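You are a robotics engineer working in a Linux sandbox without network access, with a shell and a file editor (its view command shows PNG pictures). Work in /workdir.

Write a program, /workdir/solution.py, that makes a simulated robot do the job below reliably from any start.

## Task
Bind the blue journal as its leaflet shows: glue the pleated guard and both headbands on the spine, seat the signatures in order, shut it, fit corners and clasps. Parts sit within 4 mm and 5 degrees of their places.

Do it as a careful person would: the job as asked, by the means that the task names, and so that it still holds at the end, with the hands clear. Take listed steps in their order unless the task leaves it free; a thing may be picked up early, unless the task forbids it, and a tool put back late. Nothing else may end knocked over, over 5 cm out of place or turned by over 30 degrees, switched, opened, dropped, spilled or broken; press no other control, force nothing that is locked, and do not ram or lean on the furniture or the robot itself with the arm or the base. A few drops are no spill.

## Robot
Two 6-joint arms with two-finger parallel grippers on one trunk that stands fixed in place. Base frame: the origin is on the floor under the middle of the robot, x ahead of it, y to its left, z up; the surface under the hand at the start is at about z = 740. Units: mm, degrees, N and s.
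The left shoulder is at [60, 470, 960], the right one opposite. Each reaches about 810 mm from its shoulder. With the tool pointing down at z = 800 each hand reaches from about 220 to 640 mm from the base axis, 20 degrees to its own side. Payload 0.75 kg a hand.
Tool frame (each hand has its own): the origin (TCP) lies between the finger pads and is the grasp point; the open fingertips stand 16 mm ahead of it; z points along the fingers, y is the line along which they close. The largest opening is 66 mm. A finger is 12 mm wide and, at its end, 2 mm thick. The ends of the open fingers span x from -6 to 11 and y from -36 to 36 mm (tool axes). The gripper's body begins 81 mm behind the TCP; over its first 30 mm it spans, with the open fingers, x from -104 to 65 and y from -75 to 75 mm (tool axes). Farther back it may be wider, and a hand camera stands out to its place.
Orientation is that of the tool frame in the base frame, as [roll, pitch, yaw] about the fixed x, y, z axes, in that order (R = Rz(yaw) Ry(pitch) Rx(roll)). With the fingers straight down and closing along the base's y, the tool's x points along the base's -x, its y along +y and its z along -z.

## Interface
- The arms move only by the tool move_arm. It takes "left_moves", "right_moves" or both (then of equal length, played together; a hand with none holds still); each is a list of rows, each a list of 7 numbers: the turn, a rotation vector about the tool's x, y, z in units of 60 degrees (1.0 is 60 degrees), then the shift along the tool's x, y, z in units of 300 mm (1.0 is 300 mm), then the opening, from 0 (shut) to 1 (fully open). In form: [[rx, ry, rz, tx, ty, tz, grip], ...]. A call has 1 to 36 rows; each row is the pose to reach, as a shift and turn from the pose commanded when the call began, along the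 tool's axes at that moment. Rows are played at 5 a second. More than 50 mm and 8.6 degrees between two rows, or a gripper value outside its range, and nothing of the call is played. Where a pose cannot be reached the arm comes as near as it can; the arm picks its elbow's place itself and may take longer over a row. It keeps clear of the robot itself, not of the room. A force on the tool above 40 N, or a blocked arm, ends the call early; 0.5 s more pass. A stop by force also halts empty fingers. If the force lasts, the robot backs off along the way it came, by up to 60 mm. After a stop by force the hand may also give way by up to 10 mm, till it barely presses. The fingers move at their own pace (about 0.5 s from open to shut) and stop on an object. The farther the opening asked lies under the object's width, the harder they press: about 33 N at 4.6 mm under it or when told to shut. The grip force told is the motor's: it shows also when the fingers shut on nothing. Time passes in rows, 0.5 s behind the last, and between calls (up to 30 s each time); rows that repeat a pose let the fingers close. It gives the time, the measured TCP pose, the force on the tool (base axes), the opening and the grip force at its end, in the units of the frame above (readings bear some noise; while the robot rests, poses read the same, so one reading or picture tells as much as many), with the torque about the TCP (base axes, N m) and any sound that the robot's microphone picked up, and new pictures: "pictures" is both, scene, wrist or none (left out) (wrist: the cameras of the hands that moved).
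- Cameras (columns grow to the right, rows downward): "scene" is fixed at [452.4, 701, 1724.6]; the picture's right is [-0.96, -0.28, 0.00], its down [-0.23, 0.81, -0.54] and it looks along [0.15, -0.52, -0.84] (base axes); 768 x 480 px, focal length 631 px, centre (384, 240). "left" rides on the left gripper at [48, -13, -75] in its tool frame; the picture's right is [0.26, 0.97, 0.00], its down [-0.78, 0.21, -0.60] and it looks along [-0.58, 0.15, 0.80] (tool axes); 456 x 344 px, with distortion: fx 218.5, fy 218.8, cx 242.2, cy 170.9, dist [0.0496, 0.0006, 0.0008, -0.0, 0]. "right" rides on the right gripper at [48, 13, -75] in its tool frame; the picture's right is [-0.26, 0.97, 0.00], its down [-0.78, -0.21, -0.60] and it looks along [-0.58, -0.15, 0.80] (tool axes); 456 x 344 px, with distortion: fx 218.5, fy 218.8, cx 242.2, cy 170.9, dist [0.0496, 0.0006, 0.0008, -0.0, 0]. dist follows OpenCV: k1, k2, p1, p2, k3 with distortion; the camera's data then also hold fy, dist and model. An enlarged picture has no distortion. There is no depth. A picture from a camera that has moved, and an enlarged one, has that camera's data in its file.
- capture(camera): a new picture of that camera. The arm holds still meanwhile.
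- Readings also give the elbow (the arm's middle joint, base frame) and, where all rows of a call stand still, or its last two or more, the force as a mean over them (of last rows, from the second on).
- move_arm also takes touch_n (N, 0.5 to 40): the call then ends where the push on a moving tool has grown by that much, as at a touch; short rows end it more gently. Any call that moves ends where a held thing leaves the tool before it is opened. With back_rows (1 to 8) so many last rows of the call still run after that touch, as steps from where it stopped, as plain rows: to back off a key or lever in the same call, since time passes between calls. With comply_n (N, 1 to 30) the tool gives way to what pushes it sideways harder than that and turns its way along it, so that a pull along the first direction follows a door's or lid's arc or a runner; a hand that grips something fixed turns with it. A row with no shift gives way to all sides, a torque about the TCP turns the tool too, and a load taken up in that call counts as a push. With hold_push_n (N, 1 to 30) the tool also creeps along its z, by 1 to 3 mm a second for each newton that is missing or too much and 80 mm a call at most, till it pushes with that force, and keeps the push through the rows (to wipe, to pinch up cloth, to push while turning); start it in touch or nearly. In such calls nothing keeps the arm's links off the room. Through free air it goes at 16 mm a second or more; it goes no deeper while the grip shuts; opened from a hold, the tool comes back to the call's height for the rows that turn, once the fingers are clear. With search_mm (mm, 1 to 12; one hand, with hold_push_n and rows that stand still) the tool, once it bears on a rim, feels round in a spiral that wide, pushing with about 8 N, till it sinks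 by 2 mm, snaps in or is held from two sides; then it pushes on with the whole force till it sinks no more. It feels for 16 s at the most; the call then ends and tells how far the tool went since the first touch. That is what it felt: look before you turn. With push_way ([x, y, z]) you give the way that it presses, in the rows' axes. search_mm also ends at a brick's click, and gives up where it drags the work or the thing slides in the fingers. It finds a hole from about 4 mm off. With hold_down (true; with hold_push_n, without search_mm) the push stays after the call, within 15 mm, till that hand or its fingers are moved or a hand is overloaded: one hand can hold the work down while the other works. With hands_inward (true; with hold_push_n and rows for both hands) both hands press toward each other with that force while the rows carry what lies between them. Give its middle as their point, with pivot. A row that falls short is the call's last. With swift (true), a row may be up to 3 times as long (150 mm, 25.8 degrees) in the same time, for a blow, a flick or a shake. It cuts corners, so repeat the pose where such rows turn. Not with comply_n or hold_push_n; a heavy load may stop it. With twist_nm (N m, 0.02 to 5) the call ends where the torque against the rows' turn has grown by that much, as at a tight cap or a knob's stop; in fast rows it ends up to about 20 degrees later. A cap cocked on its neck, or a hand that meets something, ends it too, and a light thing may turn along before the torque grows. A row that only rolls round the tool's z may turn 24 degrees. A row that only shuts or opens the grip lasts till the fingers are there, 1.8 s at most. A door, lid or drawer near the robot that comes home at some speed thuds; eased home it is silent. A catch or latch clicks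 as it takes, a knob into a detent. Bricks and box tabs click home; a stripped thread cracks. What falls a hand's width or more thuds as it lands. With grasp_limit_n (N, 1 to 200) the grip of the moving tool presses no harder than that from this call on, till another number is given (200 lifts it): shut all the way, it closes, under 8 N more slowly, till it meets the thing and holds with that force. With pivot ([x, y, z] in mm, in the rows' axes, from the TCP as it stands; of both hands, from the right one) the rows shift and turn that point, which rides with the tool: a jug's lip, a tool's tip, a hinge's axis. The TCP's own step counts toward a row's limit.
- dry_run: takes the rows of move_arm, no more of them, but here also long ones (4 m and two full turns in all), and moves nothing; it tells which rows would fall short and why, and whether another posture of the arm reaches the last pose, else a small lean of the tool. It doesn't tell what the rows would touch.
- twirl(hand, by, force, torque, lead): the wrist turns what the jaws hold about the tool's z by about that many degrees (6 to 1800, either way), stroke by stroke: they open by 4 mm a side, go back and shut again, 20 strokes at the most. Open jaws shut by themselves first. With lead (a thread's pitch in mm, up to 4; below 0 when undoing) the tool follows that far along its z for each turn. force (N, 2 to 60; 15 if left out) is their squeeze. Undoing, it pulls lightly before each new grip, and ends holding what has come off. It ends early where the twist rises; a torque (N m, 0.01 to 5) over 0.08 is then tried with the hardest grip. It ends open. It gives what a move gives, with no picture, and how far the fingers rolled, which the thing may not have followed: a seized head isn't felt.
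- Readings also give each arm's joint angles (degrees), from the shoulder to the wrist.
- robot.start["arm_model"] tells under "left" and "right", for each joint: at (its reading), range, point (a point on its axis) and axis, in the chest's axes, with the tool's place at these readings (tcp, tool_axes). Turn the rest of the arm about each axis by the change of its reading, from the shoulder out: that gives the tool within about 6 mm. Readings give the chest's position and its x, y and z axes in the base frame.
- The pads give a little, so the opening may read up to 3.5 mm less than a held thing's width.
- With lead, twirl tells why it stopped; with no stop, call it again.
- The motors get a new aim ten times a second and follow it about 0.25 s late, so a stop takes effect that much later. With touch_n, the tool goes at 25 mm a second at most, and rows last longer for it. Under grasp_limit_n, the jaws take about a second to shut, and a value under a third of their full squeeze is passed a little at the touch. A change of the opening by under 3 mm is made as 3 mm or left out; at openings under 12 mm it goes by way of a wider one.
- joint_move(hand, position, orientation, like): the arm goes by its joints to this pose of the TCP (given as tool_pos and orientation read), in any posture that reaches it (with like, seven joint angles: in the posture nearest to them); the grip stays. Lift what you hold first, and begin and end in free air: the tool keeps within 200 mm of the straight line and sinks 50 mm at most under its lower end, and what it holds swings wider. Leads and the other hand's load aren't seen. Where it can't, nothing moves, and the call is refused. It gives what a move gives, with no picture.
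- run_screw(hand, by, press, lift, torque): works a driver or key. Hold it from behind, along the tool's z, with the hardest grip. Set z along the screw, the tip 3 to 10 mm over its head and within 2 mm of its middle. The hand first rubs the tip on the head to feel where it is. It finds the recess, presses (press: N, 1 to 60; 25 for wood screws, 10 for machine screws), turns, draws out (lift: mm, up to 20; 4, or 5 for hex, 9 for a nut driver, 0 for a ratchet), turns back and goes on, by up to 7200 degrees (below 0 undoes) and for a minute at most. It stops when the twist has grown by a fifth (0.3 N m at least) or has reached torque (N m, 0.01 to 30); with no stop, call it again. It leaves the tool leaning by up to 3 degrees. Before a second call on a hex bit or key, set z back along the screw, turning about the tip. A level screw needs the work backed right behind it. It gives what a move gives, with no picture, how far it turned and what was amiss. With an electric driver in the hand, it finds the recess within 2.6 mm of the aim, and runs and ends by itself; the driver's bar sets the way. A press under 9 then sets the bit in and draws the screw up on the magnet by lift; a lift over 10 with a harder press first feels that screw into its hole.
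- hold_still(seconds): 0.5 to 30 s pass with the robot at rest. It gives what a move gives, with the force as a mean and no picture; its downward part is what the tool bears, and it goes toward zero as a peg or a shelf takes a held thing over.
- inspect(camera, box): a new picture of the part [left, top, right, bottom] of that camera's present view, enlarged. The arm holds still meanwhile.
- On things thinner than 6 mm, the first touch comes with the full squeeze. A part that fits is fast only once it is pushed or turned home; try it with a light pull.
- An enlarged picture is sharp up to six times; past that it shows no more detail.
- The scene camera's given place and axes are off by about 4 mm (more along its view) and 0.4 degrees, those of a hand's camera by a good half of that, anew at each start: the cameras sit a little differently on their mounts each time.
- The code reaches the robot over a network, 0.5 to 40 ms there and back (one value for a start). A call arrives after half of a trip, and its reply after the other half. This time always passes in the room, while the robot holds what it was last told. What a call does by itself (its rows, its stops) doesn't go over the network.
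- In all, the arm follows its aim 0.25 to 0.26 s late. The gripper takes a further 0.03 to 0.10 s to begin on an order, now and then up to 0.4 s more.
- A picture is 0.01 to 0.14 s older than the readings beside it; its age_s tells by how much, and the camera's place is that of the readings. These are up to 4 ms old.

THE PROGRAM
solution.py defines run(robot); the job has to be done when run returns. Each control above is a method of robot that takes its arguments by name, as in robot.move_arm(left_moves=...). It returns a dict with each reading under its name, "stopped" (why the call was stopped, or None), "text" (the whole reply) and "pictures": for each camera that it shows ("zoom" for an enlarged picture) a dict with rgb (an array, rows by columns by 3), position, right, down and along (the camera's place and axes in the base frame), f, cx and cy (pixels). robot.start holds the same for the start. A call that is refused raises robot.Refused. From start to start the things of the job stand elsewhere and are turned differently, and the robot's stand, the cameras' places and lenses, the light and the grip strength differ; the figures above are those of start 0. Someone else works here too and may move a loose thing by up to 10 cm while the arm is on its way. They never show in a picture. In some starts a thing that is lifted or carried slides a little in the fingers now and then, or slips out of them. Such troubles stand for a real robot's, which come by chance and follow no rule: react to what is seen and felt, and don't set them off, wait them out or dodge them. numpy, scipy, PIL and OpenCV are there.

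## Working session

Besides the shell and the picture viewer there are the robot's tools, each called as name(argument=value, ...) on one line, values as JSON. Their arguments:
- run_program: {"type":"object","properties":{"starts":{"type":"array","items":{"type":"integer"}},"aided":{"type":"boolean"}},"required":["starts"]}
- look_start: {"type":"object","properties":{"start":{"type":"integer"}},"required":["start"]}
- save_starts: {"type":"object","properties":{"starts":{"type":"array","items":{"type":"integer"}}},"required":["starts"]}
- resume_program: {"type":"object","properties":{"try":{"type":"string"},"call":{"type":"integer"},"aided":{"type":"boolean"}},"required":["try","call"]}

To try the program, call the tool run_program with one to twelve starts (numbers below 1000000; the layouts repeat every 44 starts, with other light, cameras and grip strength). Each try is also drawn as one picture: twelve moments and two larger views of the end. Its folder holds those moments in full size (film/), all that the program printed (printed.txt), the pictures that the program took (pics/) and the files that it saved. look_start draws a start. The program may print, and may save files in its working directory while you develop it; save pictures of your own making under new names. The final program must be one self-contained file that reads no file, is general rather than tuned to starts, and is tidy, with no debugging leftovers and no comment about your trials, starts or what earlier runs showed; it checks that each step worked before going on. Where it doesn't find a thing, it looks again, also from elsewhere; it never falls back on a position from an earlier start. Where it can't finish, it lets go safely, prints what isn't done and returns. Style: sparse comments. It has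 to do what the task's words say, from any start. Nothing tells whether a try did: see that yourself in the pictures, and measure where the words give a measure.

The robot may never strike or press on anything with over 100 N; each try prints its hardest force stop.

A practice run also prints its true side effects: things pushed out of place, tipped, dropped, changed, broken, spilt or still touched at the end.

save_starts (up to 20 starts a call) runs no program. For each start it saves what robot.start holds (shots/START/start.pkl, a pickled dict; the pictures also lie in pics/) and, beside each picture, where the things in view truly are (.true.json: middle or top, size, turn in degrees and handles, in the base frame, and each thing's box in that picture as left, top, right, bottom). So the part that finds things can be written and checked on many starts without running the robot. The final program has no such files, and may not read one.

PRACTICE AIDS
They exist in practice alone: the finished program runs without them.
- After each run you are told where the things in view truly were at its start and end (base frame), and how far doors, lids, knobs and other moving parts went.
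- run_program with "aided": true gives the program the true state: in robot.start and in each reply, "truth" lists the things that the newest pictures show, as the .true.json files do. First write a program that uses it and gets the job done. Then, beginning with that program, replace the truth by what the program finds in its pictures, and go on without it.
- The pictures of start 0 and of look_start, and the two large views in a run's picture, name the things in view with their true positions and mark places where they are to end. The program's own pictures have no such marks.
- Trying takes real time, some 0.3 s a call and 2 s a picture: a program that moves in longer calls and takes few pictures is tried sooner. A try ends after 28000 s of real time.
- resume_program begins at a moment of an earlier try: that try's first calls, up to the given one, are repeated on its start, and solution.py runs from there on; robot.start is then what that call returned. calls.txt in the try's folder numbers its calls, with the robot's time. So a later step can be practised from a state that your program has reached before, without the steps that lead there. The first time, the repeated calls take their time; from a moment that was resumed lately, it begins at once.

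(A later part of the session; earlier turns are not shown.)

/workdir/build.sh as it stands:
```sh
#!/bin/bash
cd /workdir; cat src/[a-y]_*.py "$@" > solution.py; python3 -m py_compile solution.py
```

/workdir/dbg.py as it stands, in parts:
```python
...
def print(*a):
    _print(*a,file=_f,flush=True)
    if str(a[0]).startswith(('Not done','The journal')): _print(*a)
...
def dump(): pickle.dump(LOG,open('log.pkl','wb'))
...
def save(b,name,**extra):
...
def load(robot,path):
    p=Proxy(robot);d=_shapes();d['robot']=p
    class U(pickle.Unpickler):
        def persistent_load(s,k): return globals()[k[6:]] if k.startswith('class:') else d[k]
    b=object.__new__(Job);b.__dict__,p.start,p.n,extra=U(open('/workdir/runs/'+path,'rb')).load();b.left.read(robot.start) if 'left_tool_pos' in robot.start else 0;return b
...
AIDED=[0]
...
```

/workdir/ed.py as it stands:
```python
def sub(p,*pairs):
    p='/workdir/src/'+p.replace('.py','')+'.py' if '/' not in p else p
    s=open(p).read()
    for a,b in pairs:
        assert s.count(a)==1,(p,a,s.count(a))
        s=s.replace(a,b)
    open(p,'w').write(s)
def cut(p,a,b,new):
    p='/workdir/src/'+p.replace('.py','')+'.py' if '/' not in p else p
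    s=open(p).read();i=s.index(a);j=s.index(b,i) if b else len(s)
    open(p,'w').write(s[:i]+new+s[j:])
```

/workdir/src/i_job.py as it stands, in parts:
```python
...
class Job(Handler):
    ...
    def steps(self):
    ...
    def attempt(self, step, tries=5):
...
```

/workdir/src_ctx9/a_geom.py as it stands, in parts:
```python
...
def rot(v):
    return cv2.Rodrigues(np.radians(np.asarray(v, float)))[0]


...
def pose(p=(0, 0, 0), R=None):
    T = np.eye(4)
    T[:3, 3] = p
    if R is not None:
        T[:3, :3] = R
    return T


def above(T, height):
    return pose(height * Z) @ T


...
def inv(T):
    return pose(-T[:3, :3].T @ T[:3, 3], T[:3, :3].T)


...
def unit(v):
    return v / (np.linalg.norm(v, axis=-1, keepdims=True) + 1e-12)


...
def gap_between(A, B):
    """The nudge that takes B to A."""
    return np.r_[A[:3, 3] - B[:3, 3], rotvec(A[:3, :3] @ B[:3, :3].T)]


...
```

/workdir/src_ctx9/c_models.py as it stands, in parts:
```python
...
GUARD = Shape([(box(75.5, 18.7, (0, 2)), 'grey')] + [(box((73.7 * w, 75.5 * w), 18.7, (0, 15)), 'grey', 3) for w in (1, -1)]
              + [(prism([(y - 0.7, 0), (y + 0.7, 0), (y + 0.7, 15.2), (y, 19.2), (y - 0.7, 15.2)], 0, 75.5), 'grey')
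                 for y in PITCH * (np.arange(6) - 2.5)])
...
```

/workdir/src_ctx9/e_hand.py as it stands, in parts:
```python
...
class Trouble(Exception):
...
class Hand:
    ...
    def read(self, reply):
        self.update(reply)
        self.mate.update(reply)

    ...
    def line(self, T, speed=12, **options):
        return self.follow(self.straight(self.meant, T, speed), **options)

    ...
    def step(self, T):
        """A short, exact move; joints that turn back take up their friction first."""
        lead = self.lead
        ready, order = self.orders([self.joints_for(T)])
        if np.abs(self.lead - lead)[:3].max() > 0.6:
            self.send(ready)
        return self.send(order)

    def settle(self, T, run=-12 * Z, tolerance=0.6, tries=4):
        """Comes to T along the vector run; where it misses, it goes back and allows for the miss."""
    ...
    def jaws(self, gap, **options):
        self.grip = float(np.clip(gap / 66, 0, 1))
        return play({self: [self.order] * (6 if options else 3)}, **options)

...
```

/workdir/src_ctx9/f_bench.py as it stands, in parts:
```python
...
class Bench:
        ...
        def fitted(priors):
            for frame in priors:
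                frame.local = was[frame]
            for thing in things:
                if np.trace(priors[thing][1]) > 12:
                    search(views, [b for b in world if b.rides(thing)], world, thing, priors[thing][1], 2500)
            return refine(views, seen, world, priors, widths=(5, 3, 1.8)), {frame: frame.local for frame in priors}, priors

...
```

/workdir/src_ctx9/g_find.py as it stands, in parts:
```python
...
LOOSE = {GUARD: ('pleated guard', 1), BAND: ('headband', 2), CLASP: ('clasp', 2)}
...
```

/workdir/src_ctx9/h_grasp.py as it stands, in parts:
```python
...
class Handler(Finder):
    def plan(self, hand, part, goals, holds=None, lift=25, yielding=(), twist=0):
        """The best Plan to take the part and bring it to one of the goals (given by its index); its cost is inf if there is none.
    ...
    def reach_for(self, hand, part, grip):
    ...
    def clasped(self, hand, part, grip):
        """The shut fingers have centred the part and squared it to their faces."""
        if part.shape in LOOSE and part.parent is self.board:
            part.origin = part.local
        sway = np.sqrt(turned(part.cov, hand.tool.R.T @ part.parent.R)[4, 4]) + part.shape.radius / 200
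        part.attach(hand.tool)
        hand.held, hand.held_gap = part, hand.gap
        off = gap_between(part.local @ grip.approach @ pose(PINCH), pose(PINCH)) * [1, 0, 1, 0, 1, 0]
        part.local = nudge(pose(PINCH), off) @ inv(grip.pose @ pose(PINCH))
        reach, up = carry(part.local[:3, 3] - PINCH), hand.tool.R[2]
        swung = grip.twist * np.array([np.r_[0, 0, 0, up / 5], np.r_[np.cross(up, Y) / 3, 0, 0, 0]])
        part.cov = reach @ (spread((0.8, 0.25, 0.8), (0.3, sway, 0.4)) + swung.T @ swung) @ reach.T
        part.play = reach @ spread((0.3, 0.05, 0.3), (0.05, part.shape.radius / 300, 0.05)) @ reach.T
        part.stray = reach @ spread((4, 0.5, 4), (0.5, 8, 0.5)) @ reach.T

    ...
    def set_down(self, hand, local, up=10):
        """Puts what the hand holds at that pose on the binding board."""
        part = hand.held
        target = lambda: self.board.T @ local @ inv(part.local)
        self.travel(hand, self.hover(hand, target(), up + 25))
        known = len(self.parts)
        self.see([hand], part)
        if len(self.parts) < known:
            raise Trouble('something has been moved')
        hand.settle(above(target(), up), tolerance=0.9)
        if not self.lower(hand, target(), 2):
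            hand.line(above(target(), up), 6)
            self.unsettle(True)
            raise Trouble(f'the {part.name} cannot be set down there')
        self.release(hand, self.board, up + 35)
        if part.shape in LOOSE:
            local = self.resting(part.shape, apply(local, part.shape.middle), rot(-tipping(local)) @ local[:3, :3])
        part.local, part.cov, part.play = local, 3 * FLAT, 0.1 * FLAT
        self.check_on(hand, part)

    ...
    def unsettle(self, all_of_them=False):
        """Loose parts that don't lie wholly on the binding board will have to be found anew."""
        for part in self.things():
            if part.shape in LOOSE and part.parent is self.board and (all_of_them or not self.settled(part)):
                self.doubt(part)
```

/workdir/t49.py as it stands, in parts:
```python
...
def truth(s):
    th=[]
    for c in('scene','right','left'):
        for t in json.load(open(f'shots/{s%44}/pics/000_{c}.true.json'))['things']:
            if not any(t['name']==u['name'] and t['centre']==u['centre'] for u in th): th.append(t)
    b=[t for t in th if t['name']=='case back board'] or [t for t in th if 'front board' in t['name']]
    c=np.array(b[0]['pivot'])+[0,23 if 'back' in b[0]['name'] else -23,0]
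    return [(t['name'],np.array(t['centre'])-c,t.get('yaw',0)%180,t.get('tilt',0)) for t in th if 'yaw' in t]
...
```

View /workdir/v/m.png

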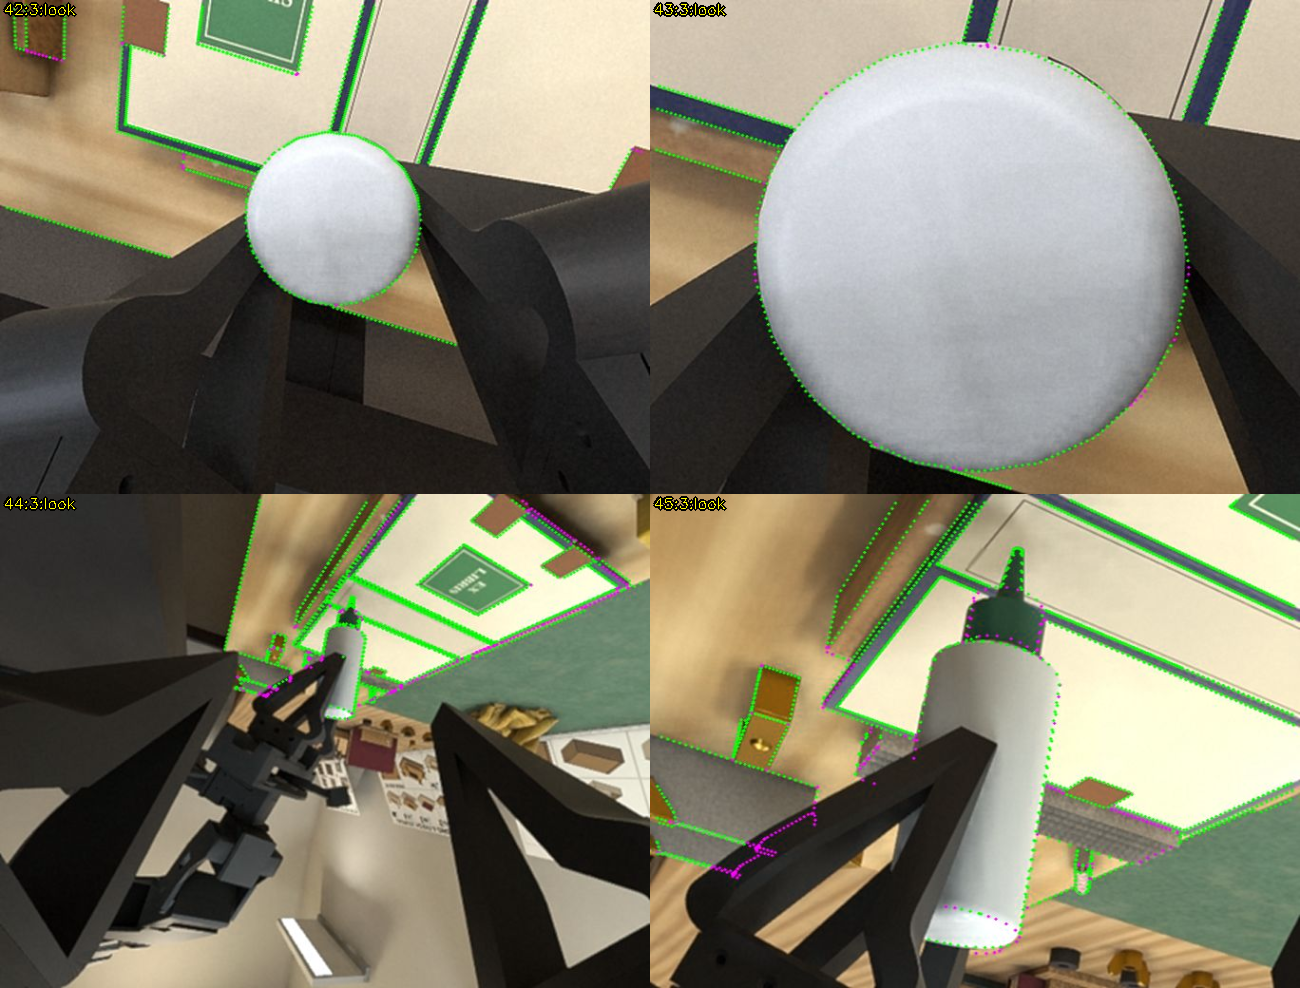

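```bash
cd /workdir && cat > e8.py <<'EOF'
from ed import *
sub('h_grasp', ("""        if part.shape in LOOSE and part.parent is self.board:
            part.origin = part.local
""", """        if part.shape in LOOSE and part.parent is self.board:
            part.origin = part.local
        part.taken = inv(self.board.T) @ hand.tool.T
"""), ("""        hand.settle(above(target(), up), tolerance=0.9)
        if not self.lower(hand, target(), 2):
            hand.line(above(target(), up), 6)
            self.unsettle(True)
            raise Trouble(f'the {part.name} cannot be set down there')
""", """        aims = [target()]
        if part is self.bottle:
            across = unit(np.cross(target()[:3, 1], Z))
            aims = [self.board.T @ part.taken] + [pose(aside * across) @ target() for aside in (0, -2, 2)]
        for T in aims:
            hand.settle(above(T, up), tolerance=0.9)
            if self.lower(hand, T, 2):
                break
            hand.line(above(T, up), 6)
        else:
            self.unsettle(part.shape in LOOSE)
            raise Trouble(f'the {part.name} cannot be set down there')
"""))
EOF
python3 e8.py; cat > x.py <<'EOF'
FIRST[0]=3;LAST[0]=3
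def spy(b,tag): print('  SPY',tag,b.left.reply['clock'],b.right.reply['right_force'],*[f"{t['name'].split()[-1]} {t.get('pivot',t['centre'])} y{t.get('yaw')} T{t.get('tilt',t.get('now'))} {t.get('foot_top_z','')};" for t in b.robot.r.capture(camera='left')['truth'] if 'guard' in t['name'] or 'front' in t['name']])
def tug(b,key):
    h=b.right;part=b.fitted[key];plan=b.plan(h,part,[part.T]);b.reach_for(h,part,plan.grip);h.jaws(0,grasp_limit_n=200)
    T=h.meant;h.line(above(T,10),3);spy(b,'lifted');h.line(T,3);h.jaws(50);h.line(above(T,40),6)
_lower=Job.lower;_release=Job.release
def lower(b,hand,T,beyond,astray=np.inf):
    if hand.held.shape is not GUARD: return _lower(b,hand,T,beyond,astray)
    P=T@hand.held.local@pose(R=rot(2*X))@inv(hand.held.local)
    hand.settle(above(P,8));hand.step(above(P,5.5));hand.step(above(P,3));print('  miss',gap_between(hand.tool.T,P));spy(b,'held')
    if MODE[0]:
        hand.step(above(P,0));hand.step(above(P,-2));print('  miss',gap_between(hand.tool.T,P),hand.reply['clock'])
    return True
def release(b,hand,parent,up=40):
    g=hand.held.shape is GUARD
    _release(b,hand,parent,up)
    if g: spy(b,'released')
Job.lower=lower;Job.release=release;MODE=[0]
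def run(robot):
    MODE[0]=robot.start['clock']>200
    b=load(robot,'047_start64/ck_3_158.pkl' if MODE[0] else '047_start48/ck_3_134.pkl');AIDED[0]=1
    try:
        for n,s in b.steps(): b.attempt(s);print('CLOCK',b.left.reply['clock'])
        b.left.read(b.robot.hold_still(seconds=30));spy(b,'later')
        tug(b,'guard')
    finally: dump()
EOF
./build.sh dbg.py x.py
```

```text
(no output)
```

resume_program(try="047_start48", call=134, aided=true)

```text
start 48: the program ran to its end; ended at 413 s after 190 calls; force stops 0; side effects: none; picture: runs/048_start48/film.png
truly, at the start (base frame, mm): pleated guard middle [527.0, -70.0, 757.0], turned -88.0 degrees; striped headband middle [499.0, -185.0, 756.0], turned 135.0 degrees; striped headband middle [534.0, -141.0, 756.0], turned -148.0 degrees; red tabbed signature middle [492.0, 389.0, 800.0], turned -90.0 degrees; yellow tabbed signature middle [492.0, 313.0, 800.0], turned -90.0 degrees; green tabbed signature middle [492.0, 465.0, 800.0], turned -90.0 degrees; blue tabbed signature middle [492.0, 351.0, 800.0], turned -90.0 degrees; purple tabbed signature middle [492.0, 427.0, 800.0], turned -90.0 degrees; brass corner middle [441.0, -170.0, 776.0], turned -90.0 degrees; brass corner middle [373.0, -170.0, 776.0], turned 90.0 degrees; brass corner middle [373.0, -230.0, 776.0], turned 90.0 degrees; brass clasp middle [407.0, -85.0, 760.0], turned -86.0 degrees; brass clasp middle [345.0, -103.0, 756.0], turned -27.0 degrees; case back board middle [502.0, 36.0, 772.0], turned to -0.0 degrees (shut 90.0, open 0.0); case front board middle [502.0, 194.0, 772.0], turned to -0.0 degrees (shut 90.0, open 0.0); nozzle glue bottle middle [567.0, -220.0, 813.0], turned -90.0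 degrees
truly, at the end (base frame, mm): pleated guard middle [387.0, 3.0, 783.0], turned -89.0 degrees; striped headband middle [489.0, -254.0, 756.0], turned -59.0 degrees; striped headband middle [421.0, -251.0, 756.0], turned -147.0 degrees; red tabbed signature middle [376.0, 279.0, 800.0], turned -90.0 degrees; yellow tabbed signature middle [377.0, 203.0, 800.0], turned -90.0 degrees; green tabbed signature middle [376.0, 356.0, 800.0], turned -90.0 degrees; blue tabbed signature middle [376.0, 241.0, 800.0], turned -90.0 degrees; purple tabbed signature middle [376.0, 314.0, 800.0], turned -90.0 degrees; brass corner middle [329.0, -281.0, 776.0], turned -90.0 degrees; brass clasp middle [294.0, -196.0, 760.0], turned -86.0 degrees; brass clasp middle [361.0, -344.0, 760.0], turned 60.0 degrees; blue journal case middle [387.0, 4.0, 772.0], turned -89.0 degrees; binding board middle [368.0, 4.0, 767.0], turned -90.0 degrees; case back board middle [388.0, -75.0, 772.0], turned to -0.0 degrees (shut 90.0, open 0.0); case front board middle [386.0, 83.0, 772.0], turned to -0.0 degrees (shut 90.0, open 0.0); nozzle glue bottle middle [455.0, -330.0, 813.0], turned -90.0 degrees
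truly, parts that move: case back board turns from 90 (shut) to 0 (open) degrees: -0 at the start, -6.9 to -0 on the way, -0 at the end; case front board turns from 90 (shut) to 0 (open) degrees: -0 at the start, -0 to -0 on the way, -0 at the end
```

resume_program(try="047_start64", call=158, aided=true)

```text
start 64: the program ran to its end; ended at 500 s after 212 calls; force stops 0; side effects: none; picture: runs/049_start64/film.png
truly, at the start (base frame, mm): pleated guard middle [527.0, -20.0, 757.0], turned -88.0 degrees; striped headband middle [493.0, -85.0, 756.0], turned -171.0 degrees; striped headband middle [642.0, -153.0, 744.0], turned 64.0 degrees; red tabbed signature middle [492.0, 439.0, 800.0], turned -90.0 degrees; yellow tabbed signature middle [492.0, 363.0, 800.0], turned -90.0 degrees; green tabbed signature middle [492.0, 515.0, 800.0], turned -90.0 degrees; blue tabbed signature middle [492.0, 401.0, 800.0], turned -90.0 degrees; purple tabbed signature middle [492.0, 477.0, 800.0], turned -90.0 degrees; brass corner middle [441.0, -120.0, 776.0], turned -90.0 degrees; brass corner middle [373.0, -120.0, 776.0], turned 90.0 degrees; brass corner middle [441.0, -180.0, 776.0], turned -90.0 degrees; brass corner middle [373.0, -180.0, 776.0], turned 90.0 degrees; brass clasp middle [407.0, -35.0, 760.0], turned -86.0 degrees; brass clasp middle [357.0, -35.0, 760.0], turned -95.0 degrees; nozzle glue bottle middle [567.0, -170.0, 813.0], turned -90.0 degrees; case back board middle [502.0, 86.0, 772.0], turned to -0.0 degrees (shut 90.0, open 0.0)
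truly, at the end (base frame, mm): pleated guard middle [389.0, 3.0, 783.0], turned -90.0 degrees; striped headband middle [386.0, -96.0, 782.0], turned -150.0 degrees; red tabbed signature middle [378.0, 277.0, 800.0], turned -90.0 degrees; yellow tabbed signature middle [378.0, 201.0, 800.0], turned -90.0 degrees; green tabbed signature middle [379.0, 351.0, 800.0], turned -90.0 degrees; blue tabbed signature middle [378.0, 239.0, 800.0], turned -90.0 degrees; purple tabbed signature middle [378.0, 312.0, 800.0], turned -90.0 degrees; brass corner middle [258.0, -282.0, 776.0], turned 90.0 degrees; brass clasp middle [292.0, -197.0, 760.0], turned -86.0 degrees; blue journal case middle [388.0, 4.0, 772.0], turned -90.0 degrees; binding board middle [368.0, 3.0, 767.0], turned -90.0 degrees; case back board middle [388.0, -75.0, 772.0], turned to -0.0 degrees (shut 90.0, open 0.0); case front board middle [387.0, 83.0, 772.0], turned to -0.0 degrees (shut 90.0, open 0.0); nozzle glue bottle middle [452.0, -333.0, 813.0], turned -90.0 degrees; yellow painting t-shirt middle [766.0, -160.0, 775.0], its own corners (two of the hem, then the upper outer ends) [[847.0, -165.0, 742.0], [771.0, -183.0, 741.0], [750.0, -62.0, 741.0], [827.0, -233.0, 743.0]], the middle of its top edge [674.0, -107.0, 742.0], 17% lying open
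truly, parts that move: case back board turns from 90 (shut) to 0 (open) degrees: -0 at the start, -1.2 to -0 on the way, -0 at the end; case front board turns from 90 (shut) to 0 (open) degrees: -0 at the start, -0 to -0 on the way, -0 at the end
```

```bash
cd /workdir && for s in 48 64; do ./lg $s 'SPY|miss .*\]$|^  miss|Trouble|lower|CLOCK|fitted|Error' 220; done
```

```text
  lower miss=[0.4 0.3 -0.1 0.1 0 -0.3] what=bottle est=[444.6 -334.4 811.2][0 0.8] true=[455.0 -330.0 813.0]y-90T0
  miss [-0.73 -1.04  2.15 -0.35 -0.14  02]
  SPY held 351.4 [-0.7, -2.2, 2.2] guard [388.0, 3.0, 786.0] y-89.0 T2 [776.0, 797.0];
  SPY released 354.5 [0.2, 0, -4.6] guard [388.0, 3.0, 783.0] y-89.0 T0 [774.0, 793.0];
  fitted share=0.80 mm=0.95 degrees=1.40 what=guard est=[379.5 -0.4 783.3][1.3 0] true=[388.0 3.0 783.0]y-89T0
CLOCK 362.5
  SPY later 394.1 [1.1, 1.5, -1.0] guard [388.0, 3.0, 783.0] y-89.0 T0 [774.0, 793.0]; board [388.0, 28.0, 774.0] yNone T0 ;
  SPY lifted 408.2 [2.6, 2.3, -4.4] guard [388.0, 3.0, 793.0] y-89.0 T0 [783.0, 802.0];
  lower miss=[0.5 0.9 1.6 0.1 -0.3 -0.1] what=bottle est=[453.8 -332.4 811.3][1.1 1.2] true=[453.0 -332.0 813.0]y-88T1
  miss [ 0.35 -0.75  3.05 -0.16 05  0.1 ]
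  SPY held 427.2 [0.4, 0.2, 2.3] guard [389.0, 0, 789.0] y-90.0 T2 [778.0, 800.0];
  miss [ 0.61 -0.63 -0.73 -0.18 09  0.13] 428.7
  SPY released 431.8 [1.6, 1.3, -2.8] guard [390.0, 1.0, 783.0] y-90.0 T0 [774.0, 793.0];
  fitted share=0.73 mm=0.80 degrees=1.26 what=guard est=[391.7 1.9 783.1][1.2 -0.3] true=[390.0 1.0 783.0]y-90T0
CLOCK 435.4
  SPY later 467.1 [3.2, 2.7, -0.6] guard [390.0, 1.0, 783.0] y-90.0 T0 [774.0, 793.0];
  SPY lifted 495.4 [1.2, 1.1, -3.9] guard [389.0, 2.0, 790.0] y-90.0 T1 [780.0, 800.0];
```

```bash
cd /workdir && tail -14 runs/049_start64/calls.txt | cut -c1-110; cat > solution.py <<'EOF'
def run(robot):
    for c in ('scene','left','right'):
        print([(t['name'],t.get('pivot',t['centre']),t.get('now')) for t in robot.capture(camera=c)['truth'] if 'guard' in t['name'] or 'case' in t['name']])
EOF
```

```text
357 485.4 s joint_move
358 486.8 s move_arm
359 487.5 s joint_move
360 488.3 s joint_move
361 489.6 s move_arm
362 490.4 s joint_move
363 491.2 s joint_move
364 491.9 s joint_move
365 493.9 s move_arm
366 495.4 s move_arm
367 495.4 s capture
368 497.0 s move_arm
369 498.3 s move_arm
370 500.4 s move_arm
```

resume_program(try="049_start64", call=366, aided=true)

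```text
start 64: the program ran to its end; ended at 495 s after 3 calls; force stops 0; side effects: guard is still touched; picture: runs/050_start64/film.png
truly, at the start (base frame, mm): pleated guard middle [527.0, -20.0, 757.0], turned -88.0 degrees; striped headband middle [493.0, -85.0, 756.0], turned -171.0 degrees; striped headband middle [642.0, -153.0, 744.0], turned 64.0 degrees; red tabbed signature middle [492.0, 439.0, 800.0], turned -90.0 degrees; yellow tabbed signature middle [492.0, 363.0, 800.0], turned -90.0 degrees; green tabbed signature middle [492.0, 515.0, 800.0], turned -90.0 degrees; blue tabbed signature middle [492.0, 401.0, 800.0], turned -90.0 degrees; purple tabbed signature middle [492.0, 477.0, 800.0], turned -90.0 degrees; brass corner middle [441.0, -120.0, 776.0], turned -90.0 degrees; brass corner middle [373.0, -120.0, 776.0], turned 90.0 degrees; brass corner middle [441.0, -180.0, 776.0], turned -90.0 degrees; brass corner middle [373.0, -180.0, 776.0], turned 90.0 degrees; brass clasp middle [407.0, -35.0, 760.0], turned -86.0 degrees; brass clasp middle [357.0, -35.0, 760.0], turned -95.0 degrees; nozzle glue bottle middle [567.0, -170.0, 813.0], turned -90.0 degrees; case back board middle [502.0, 86.0, 772.0], turned to -0.0 degrees (shut 90.0, open 0.0)
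truly, at the end (base frame, mm): pleated guard middle [389.0, 2.0, 790.0], turned -90.0 degrees; striped headband middle [386.0, -97.0, 782.0], turned -150.0 degrees; red tabbed signature middle [378.0, 277.0, 800.0], turned -90.0 degrees; yellow tabbed signature middle [378.0, 201.0, 800.0], turned -90.0 degrees; green tabbed signature middle [379.0, 351.0, 800.0], turned -90.0 degrees; blue tabbed signature middle [378.0, 239.0, 800.0], turned -90.0 degrees; purple tabbed signature middle [378.0, 312.0, 800.0], turned -90.0 degrees; brass corner middle [258.0, -282.0, 776.0], turned 90.0 degrees; brass corner middle [258.0, -342.0, 776.0], turned 90.0 degrees; brass clasp middle [292.0, -197.0, 760.0], turned -86.0 degrees; blue journal case middle [388.0, 3.0, 779.0], turned -90.0 degrees; binding board middle [368.0, 3.0, 767.0], turned -90.0 degrees; case back board middle [388.0, -76.0, 774.0], turned to -5.6 degrees (shut 90.0, open 0.0); case front board middle [387.0, 81.0, 774.0], turned to -4.2 degrees (shut 90.0, open 0.0); nozzle glue bottle middle [452.0, -333.0, 813.0], turned -90.0 degrees; yellow painting t-shirt middle [766.0, -160.0, 775.0], its own corners (two of the hem, then the upper outer ends) [[847.0, -165.0, 742.0], [771.0, -183.0, 741.0], [750.0, -62.0, 741.0], [827.0, -233.0, 743.0]], the middle of its top edge [674.0, -107.0, 742.0], 17% lying open
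truly, parts that move: case back board turns from 90 (shut) to 0 (open) degrees: -0 at the start, -5.6 to -0 on the way, -5.6 at the end; case front board turns from 90 (shut) to 0 (open) degrees: -0 at the start, -4.2 to 0.2 on the way, -4.2 at the end
[('pleated guard', [389.0, 2.0, 790.0], None), ('blue journal case', [388.0, 3.0, 779.0], None), ('case back board', [388.0, -20.0, 781.0], -5.6), ('case front board', [387.0, 26.0, 781.0], -4.2)]
[('pleated guard', [389.0, 2.0, 790.0], None), ('blue journal case', [388.0, 3.0, 779.0], None), ('case back board', [388.0, -20.0, 781.0], -5.6), ('case front board', [387.0, 26.0, 781.0], -4.2)]
[('pleated guard', [389.0, 2.0, 790.0], None), ('blue journal case', [388.0, 3.0, 779.0], None), ('case back board', [388.0, -20.0, 781.0], -5.6), ('case front board', [387.0, 26.0, 781.0], -4.2)]
```

```bash
cd /workdir && cat > t70.py <<'EOF'
import pickle,glob,sys,numpy as np
for d in sorted(sum((glob.glob(f'runs/{a}_start*') for a in sys.argv[1:]),[])):
    try: T=pickle.load(open(d+'/truth.pkl','rb'))
    except Exception: continue
    cov=[t for t in T if 'pivot' in t and 'case' in t['name']];g=[t for t in T if 'guard' in t['name']]
    if not cov: continue
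    sg=lambda t:1 if 'front' in t['name'] else -1
    a=np.mean([np.arctan2(t['axis'][1]*sg(t),t['axis'][0]*sg(t)) for t in cov])
    K=np.array([t['centre'] for t in T if 'corner' in t['name']])
    if len(K)==4: m=K.mean(0);far=K[:,0]>m[0];v=K[far].mean(0)-K[~far].mean(0);a=(a+np.arctan2(v[1],v[0]))/2
    R=np.array([[np.cos(a),np.sin(a),0],[-np.sin(a),np.cos(a),0],[0,0,1]])
    o=np.mean([np.array(t['pivot'])-23*sg(t)*R[1] for t in cov]+[np.array(t['centre'])+[0,0,2] for t in T if t['name']=='blue journal case'],0)
    rel=lambda t:R@(np.array(t['centre'])-o)
    f=lambda t,n=(0,0):('%.1f,%.1f'%tuple((rel(t)[:2]-n)*1)).replace('0.','.')+(f"T{t['tilt']}" if t['tilt'] else '')
    S={'red':14.4,'yel':7.2,'gre':0,'blu':-7.2,'pur':-14.4}
    print(d[5:],'G',*[f(t)+' z%.0f'%rel(t)[2] for t in g],'B(out)',*['%.1f,%.1f'%(abs(rel(t)[0])-81.5,rel(t)[1])+(f"T{t['tilt']}" if t['tilt'] else '') for t in T if 'headband' in t['name']],'cov',*[t['now'] for t in cov],
      '| S',*[f(t,(0,S[t['name'][:3]])) for t in T if 'signature' in t['name']],
      '| C',*[f(t,(32*np.sign(rel(t)[0]),0)) for t in T if 'clasp' in t['name']],'| K max %.1f n%d z%s'%(max(np.hypot(*(np.abs(rel(t)[:2])-[74.5,24.3])) for t in T if 'corner' in t['name']),len(K),sorted({round(rel(t)[2]) for t in T if 'corner' in t['name'] or 'clasp' in t['name']})))
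EOF
python3 t70.py 047; for s in 75 55 45; do grep -E 'fitted.*band|bring.*band|lower.*band' runs/047_start$s/log.txt | tail -6 | cut -c1-170; done
```

```text
047_start45 G 1.5,-.0 z10 B(out) 2.1,0.4 -0.9,-0.5 cov 91.0 91.6 | S .9,-.4 .7,-.2T1 .5,-1.0T1 1.2,-.8 2.0,-.7T1 | C -.4,3.0 .6,2.0 | K max 1.9 n4 z[100, 105]
047_start48 G -.0,-2.0 z10 B(out) 0.5,-0.5 0.5,-0.5 cov 90.1 90.8 | S -.9,.6T3 .1,.8T3 -1.0,1.0T3 -.0,1.2T3 -.1,1.4T3 | C 1.0,1.8 .0,1.2 | K max 1.4 n4 z[100, 105]
047_start49 G .5,-1.0 z9 B(out) 1.0,-1.7 -0.0,1.6 cov 90.7 91.5 | S -.2,-1.4 -.4,-1.2 -.5,-1.0 -.7,-.8 .2,-.6 | C .5,1.3 .5,.6 | K max 1.9 n4 z[100, 105]
047_start55 G .5,-1.0T1 z10 B(out) 2.0,-0.7 3.0,-0.3 cov 92.0 89.7 | S -.3,-4.4T4 -.4,-3.2T2 .4,-4.0T4 -.7,-2.8T2 .2,-2.6T1 | C -.5,-.6 .4,-2.4 | K max 2.9 n4 z[100, 105]
047_start61 G 1.0,1.0 z10 B(out) 0.5,1.1 0.5,-1.1 cov 89.9 90.7 | S .2,.6 .1,.8 .0,1.0 -.1,.2 -.2,.4 | C .0,1.4 .0,1.6 | K max 1.3 n4 z[100, 105]
047_start62 G 2.0,-.0T1 z10 B(out) -0.5,0.1 1.5,-0.1 cov 91.3 89.8 | S 1.0,-2.4T4 .0,-1.2T2 1.0,-3.0T4 -.0,-2.8T4 -.0,-2.6T4 | C -1.0,-1.9 1.0,-2.1 | K max 2.5 n4 z[100, 105]
047_start64 G 1.5,-.0 z10 B(out) 0.1,-0.4 2.1,1.4 cov 88.9 92.0 | S .9,-.4 .7,-1.2 .4,-2.0T1 .2,-.8 1.0,-.6 | C -.4,3.0 -.4,3.0 | K max 2.9 n4 z[100, 105]
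047_start65 G -.0,-1.0 z10 B(out) -0.5,0.5 0.5,-0.5 cov 90.4 90.3 | S 1.3,-.4 1.1,-1.2 1.0,-1.0 -.1,-.8 -.3,-.6 | C .0,.6 .0,.4 | K max 2.0 n4 z[100, 105]
047_start72 G -.0,.0T1 z10 B(out) 1.5,0.1 0.5,-0.1 cov 90.7 | S -.0,-3.4T4 -.0,-3.2T4 -1.0,-3.0T4 -.1,-2.8T4 .9,-1.6T2 | C -1.0,1.9 -.0,2.1 | K max 2.3 n4 z[100, 105]
047_start75 G .5,-.0 z10 B(out) 3.0,-0.6 1.0,0.5 cov 90.6 90.7 | S -.2,-.4 -.4,-1.2 -.5,-1.0 .4,-.8 .2,-.6 | C -.5,1.4 -.5,.6 | K max 0.8 n4 z[100, 105]
  bring miss=[-0.1 0.0 -1.2 -0.2 -0.0 0.2] what=headband est=[469.2 0.4 804.1][0.2 0.0] true=[473.0 0.0 804.0]y89T0
  lower miss=[0.0 0.0 -0.0 -0.2 -0.0 0.1] what=headband est=[469.2 0.3 782.0][-0.2 0.0] true=[473.0 0.0 782.0]y90T1
  fitted share=0.62 mm=2.65 degrees=0.67 what=headband est=[470.3 0.3 781.4][-0.4 0.3] true=[474.0 0.0 782.0]y90T0
  bring miss=[-0.4 0.1 0.4 -0.1 0.1 0.2] what=headband est=[303.3 0.9 802.7][0.1 -0.1] true=[308.0 -1.0 803.0]y-90T0
  lower miss=[-0.7 0.9 -0.1 0.2 -0.1 0.2] what=headband est=[302.2 2.0 781.9][0.2 -0.1] true=[306.0 0.0 782.0]y-90T0
  fitted share=0.72 mm=1.24 degrees=0.81 what=headband est=[302.2 2.2 781.4][-0.3 0.6] true=[307.0 0.0 782.0]y-90T0
  bring miss=[0.3 0.3 0.6 0.0 -0.0 0.0] what=headband est=[524.7 -58.9 802.5][-0.0 -0.0] true=[518.0 -65.0 802.0]y90T0
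  lower miss=[1.1 0.9 1.2 0.4 -0.2 0.1] what=headband est=[526.2 -57.5 783.2][0.4 -0.2] true=[519.0 -64.0 783.0]y90T0
  fitted share=0.64 mm=1.64 degrees=0.40 what=headband est=[526.4 -57.6 781.5][-0.0 0.3] true=[519.0 -64.0 782.0]y90T0
  bring miss=[0.3 0.2 0.7 0.1 0.0 0.1] what=headband est=[358.1 -59.7 802.3][-0.0 -0.0] true=[352.0 -65.0 803.0]y-90T0
  lower miss=[-0.9 -0.7 0.3 0.1 0.2 -0.1] what=headband est=[357.4 -60.2 782.3][0.2 0.2] true=[351.0 -65.0 783.0]y-90T0
  fitted share=0.70 mm=2.97 degrees=0.41 what=headband est=[357.2 -59.5 782.2][0.1 0.3] true=[351.0 -65.0 783.0]y-90T0
  bring miss=[0.4 -0.3 0.5 0.0 -0.1 0.1] what=headband est=[462.6 -0.5 802.5][0.0 0.1] true=[469.0 -4.0 803.0]y-90T0
  lower miss=[0.6 -0.3 -0.7 0.1 -0.2 0.1] what=headband est=[463.6 -1.0 781.2][0.1 -0.1] true=[471.0 -4.0 782.0]y-90T0
  fitted share=0.60 mm=0.85 degrees=0.44 what=headband est=[463.1 -0.8 781.4][-0.0 -0.2] true=[471.0 -4.0 782.0]y-90T0
  bring miss=[0.2 0.3 -0.4 0.0 0.1 -0.1] what=headband est=[298.0 -0.1 803.5][-0.0 -0.1] true=[305.0 -5.0 804.0]y90T0
  lower miss=[0.5 -0.9 -0.6 0.0 -0.3 -0.3] what=headband est=[298.7 -0.7 781.4][0.0 -0.3] true=[306.0 -5.0 782.0]y90T1
  fitted share=0.67 mm=0.94 degrees=0.31 what=headband est=[298.2 -0.4 781.4][-0.2 0.0] true=[306.0 -5.0 782.0]y90T0
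```

View /workdir/start0/pics/000_scene.png

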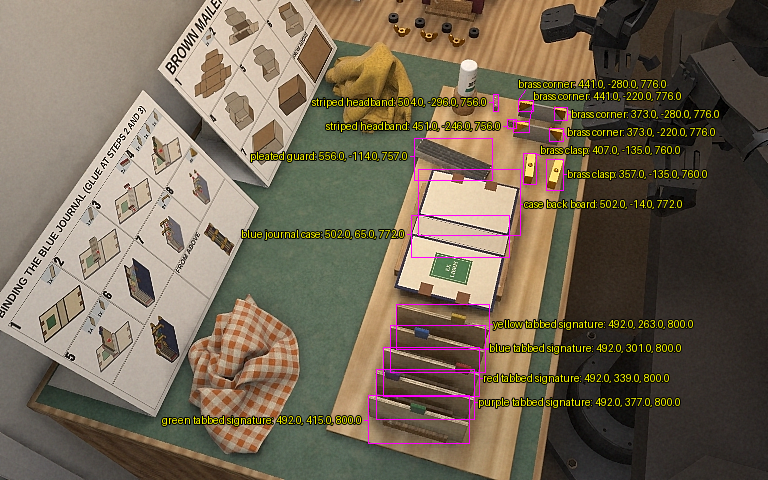

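View /workdir/v/leaf.png

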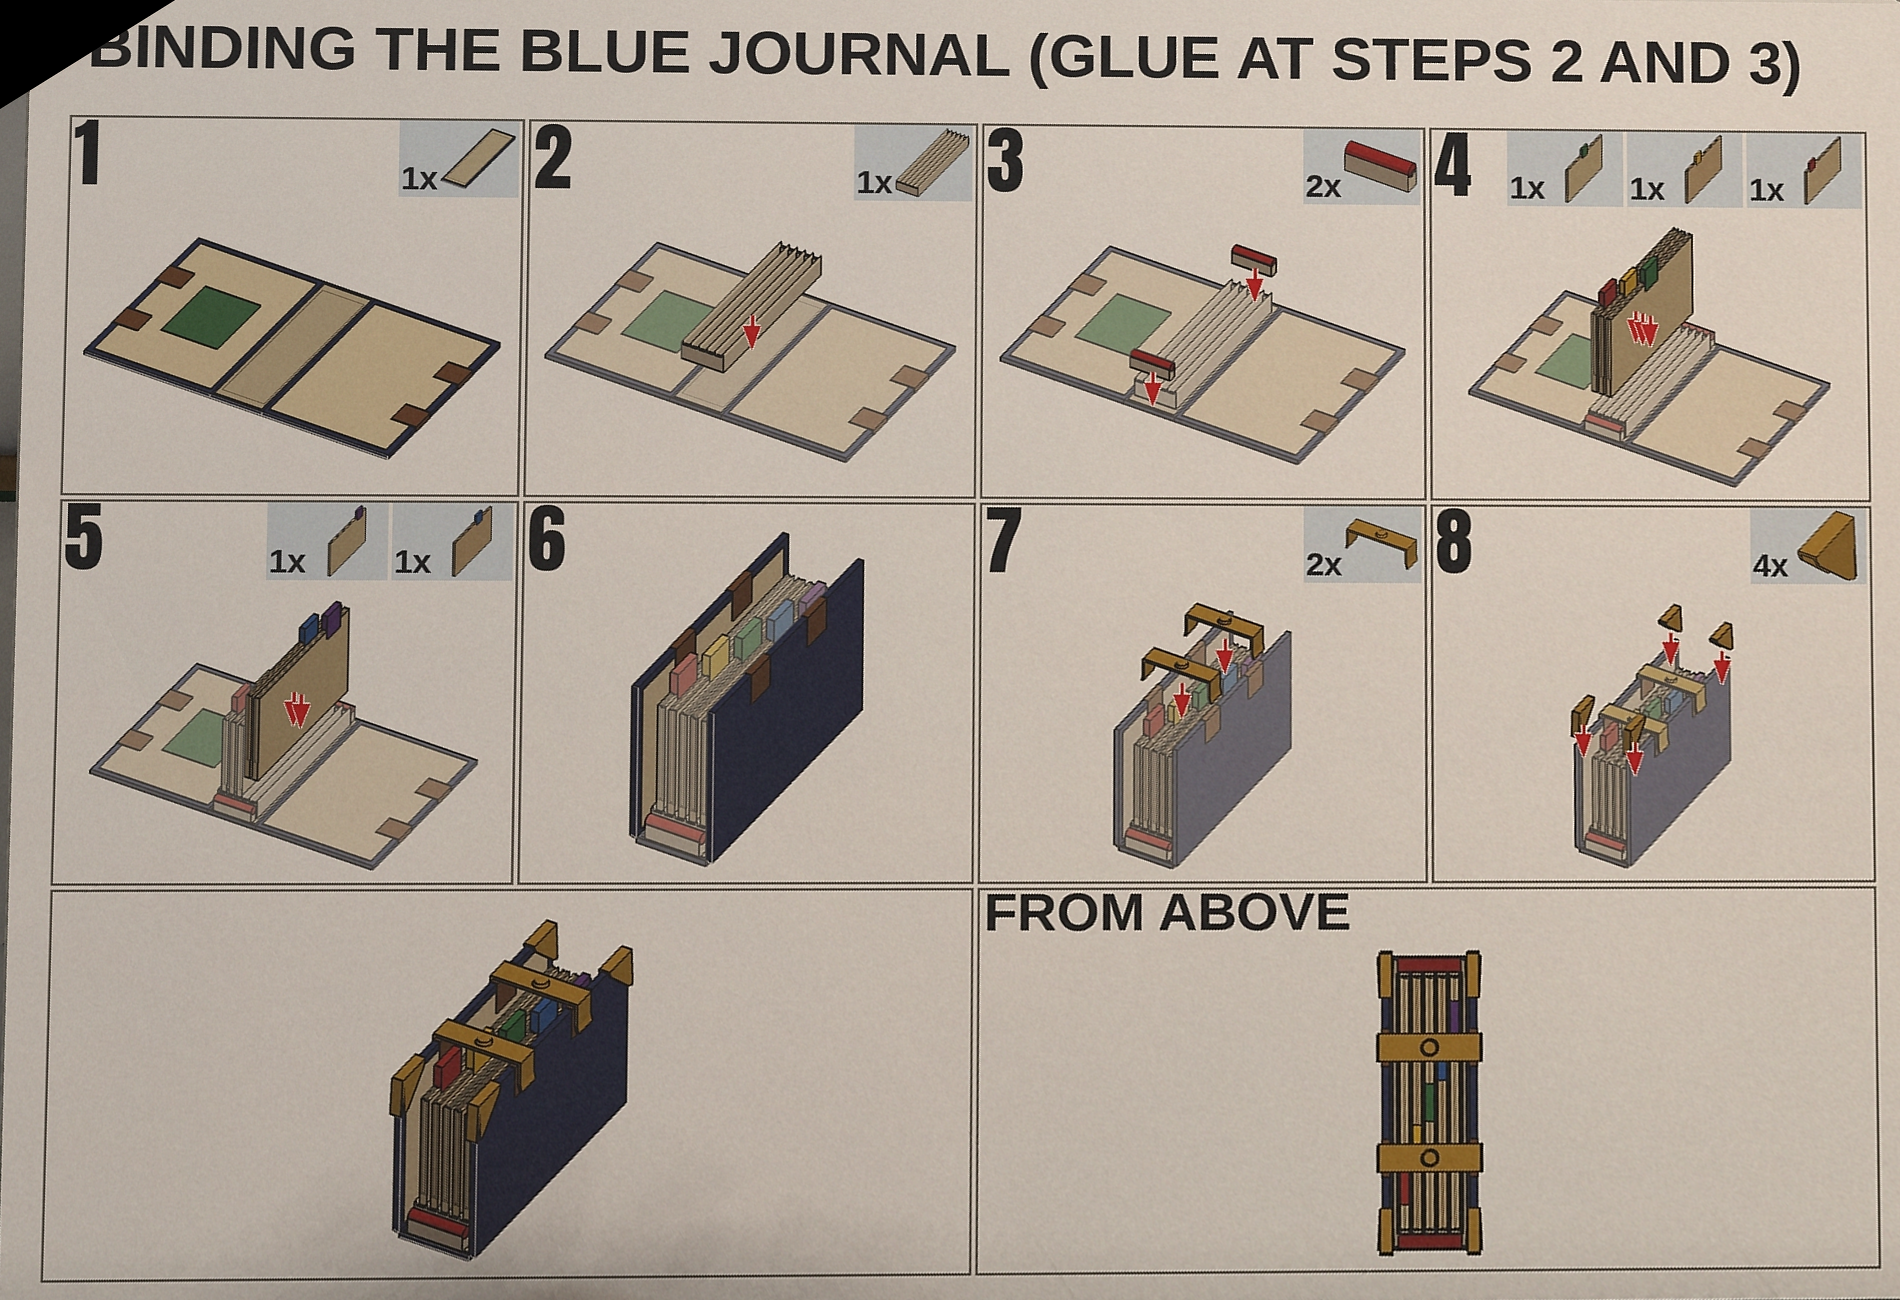

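```bash
cd /workdir && ls v | head -50; python3 -c "
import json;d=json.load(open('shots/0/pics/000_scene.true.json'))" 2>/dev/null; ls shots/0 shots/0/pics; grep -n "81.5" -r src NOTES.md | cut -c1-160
```

```text
a.txt
b.txt
leaf.png
m.png
s1.png
s2.png
shots/0:
pics
start.pkl

shots/0/pics:
000_left.json
000_left.png
000_left.true.json
000_right.json
000_right.png
000_right.true.json
000_scene.json
000_scene.png
000_scene.true.json
src/i_job.py:111:        x = way * (81.5 + out) + 0.7 * sum(guard.local[0, 3] for guard in self.of(GUARD) if guard.parent is self.spine)
```

```bash
cd /workdir && python3 -c "
from PIL import Image
import numpy as np
im=Image.open('v/leaf.png').convert('RGB');a=np.array(im).astype(float)
W=Image.new('RGB',(1300,1000),'white');W.paste(im.crop((1365,940,1495,990)).resize((1300,500),Image.BICUBIC),(0,0));W.paste(im.crop((1365,1215,1495,1265)).resize((1300,500),Image.BICUBIC),(0,500));W.resize((910,700)).save('v/m.png')
for x0,x1 in((1410,1450),(1383,1388)):
  p=a[:,x0:x1].mean(1)
  print([ (y,int(p[y,0]),int(p[y,1])) for y in list(range(948,978))+list(range(1228,1260))])
"
```

```text
[(948, 199, 186), (949, 199, 186), (950, 199, 186), (951, 199, 186), (952, 198, 185), (953, 211, 199), (954, 227, 217), (955, 121, 113), (956, 18, 12), (957, 29, 15), (958, 56, 29), (959, 87, 43), (960, 102, 43), (961, 104, 38), (962, 107, 38), (963, 108, 38), (964, 108, 38), (965, 109, 39), (966, 109, 39), (967, 109, 39), (968, 106, 40), (969, 102, 46), (970, 82, 40), (971, 45, 19), (972, 35, 21), (973, 96, 88), (974, 101, 95), (975, 36, 31), (976, 28, 24), (977, 39, 33), (1228, 46, 38), (1229, 21, 16), (1230, 42, 36), (1231, 96, 90), (1232, 82, 75), (1233, 35, 25), (1234, 39, 20), (1235, 67, 34), (1236, 89, 42), (1237, 96, 39), (1238, 98, 36), (1239, 102, 37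), (1240, 104, 38), (1241, 104, 38), (1242, 104, 37), (1243, 103, 37), (1244, 101, 37), (1245, 100, 42), (1246, 91, 46), (1247, 63, 33), (1248, 29, 12), (1249, 16, 9), (1250, 89, 82), (1251, 195, 187), (1252, 209, 200), (1253, 189, 178), (1254, 185, 174), (1255, 184, 174), (1256, 184, 174), (1257, 185, 175), (1258, 185, 174), (1259, 185, 174)]
[(948, 208, 197), (949, 221, 212), (950, 128, 120), (951, 20, 14), (952, 20, 15), (953, 30, 20), (954, 77, 59), (955, 143, 115), (956, 144, 109), (957, 140, 102), (958, 143, 105), (959, 141, 103), (960, 140, 102), (961, 139, 100), (962, 138, 98), (963, 138, 99), (964, 140, 101), (965, 141, 102), (966, 142, 102), (967, 140, 101), (968, 137, 98), (969, 136, 98), (970, 139, 101), (971, 140, 101), (972, 139, 100), (973, 140, 100), (974, 141, 101), (975, 140, 101), (976, 139, 99), (977, 139, 98), (1228, 134, 95), (1229, 134, 95), (1230, 134, 94), (1231, 134, 97), (1232, 133, 96), (1233, 134, 97), (1234, 133, 96), (1235, 133, 95), (1236, 134, 96), (1237, 136, 98), (1238, 136, 97), (1239, 135, 97), (1240, 136, 99), (1241, 135, 98), (1242, 132, 96), (1243, 133, 96), (1244, 133, 96), (1245, 134, 98), (1246, 134, 97), (1247, 135, 98), (1248, 134, 97), (1249, 136, 100), (1250, 143, 112), (1251, 114, 91), (1252, 49, 34), (1253, 18, 10), (1254, 10, 7), (1255, 54, 49), (1256, 175, 168), (1257, 218, 209), (1258, 189, 178), (1259, 180, 168)]
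```

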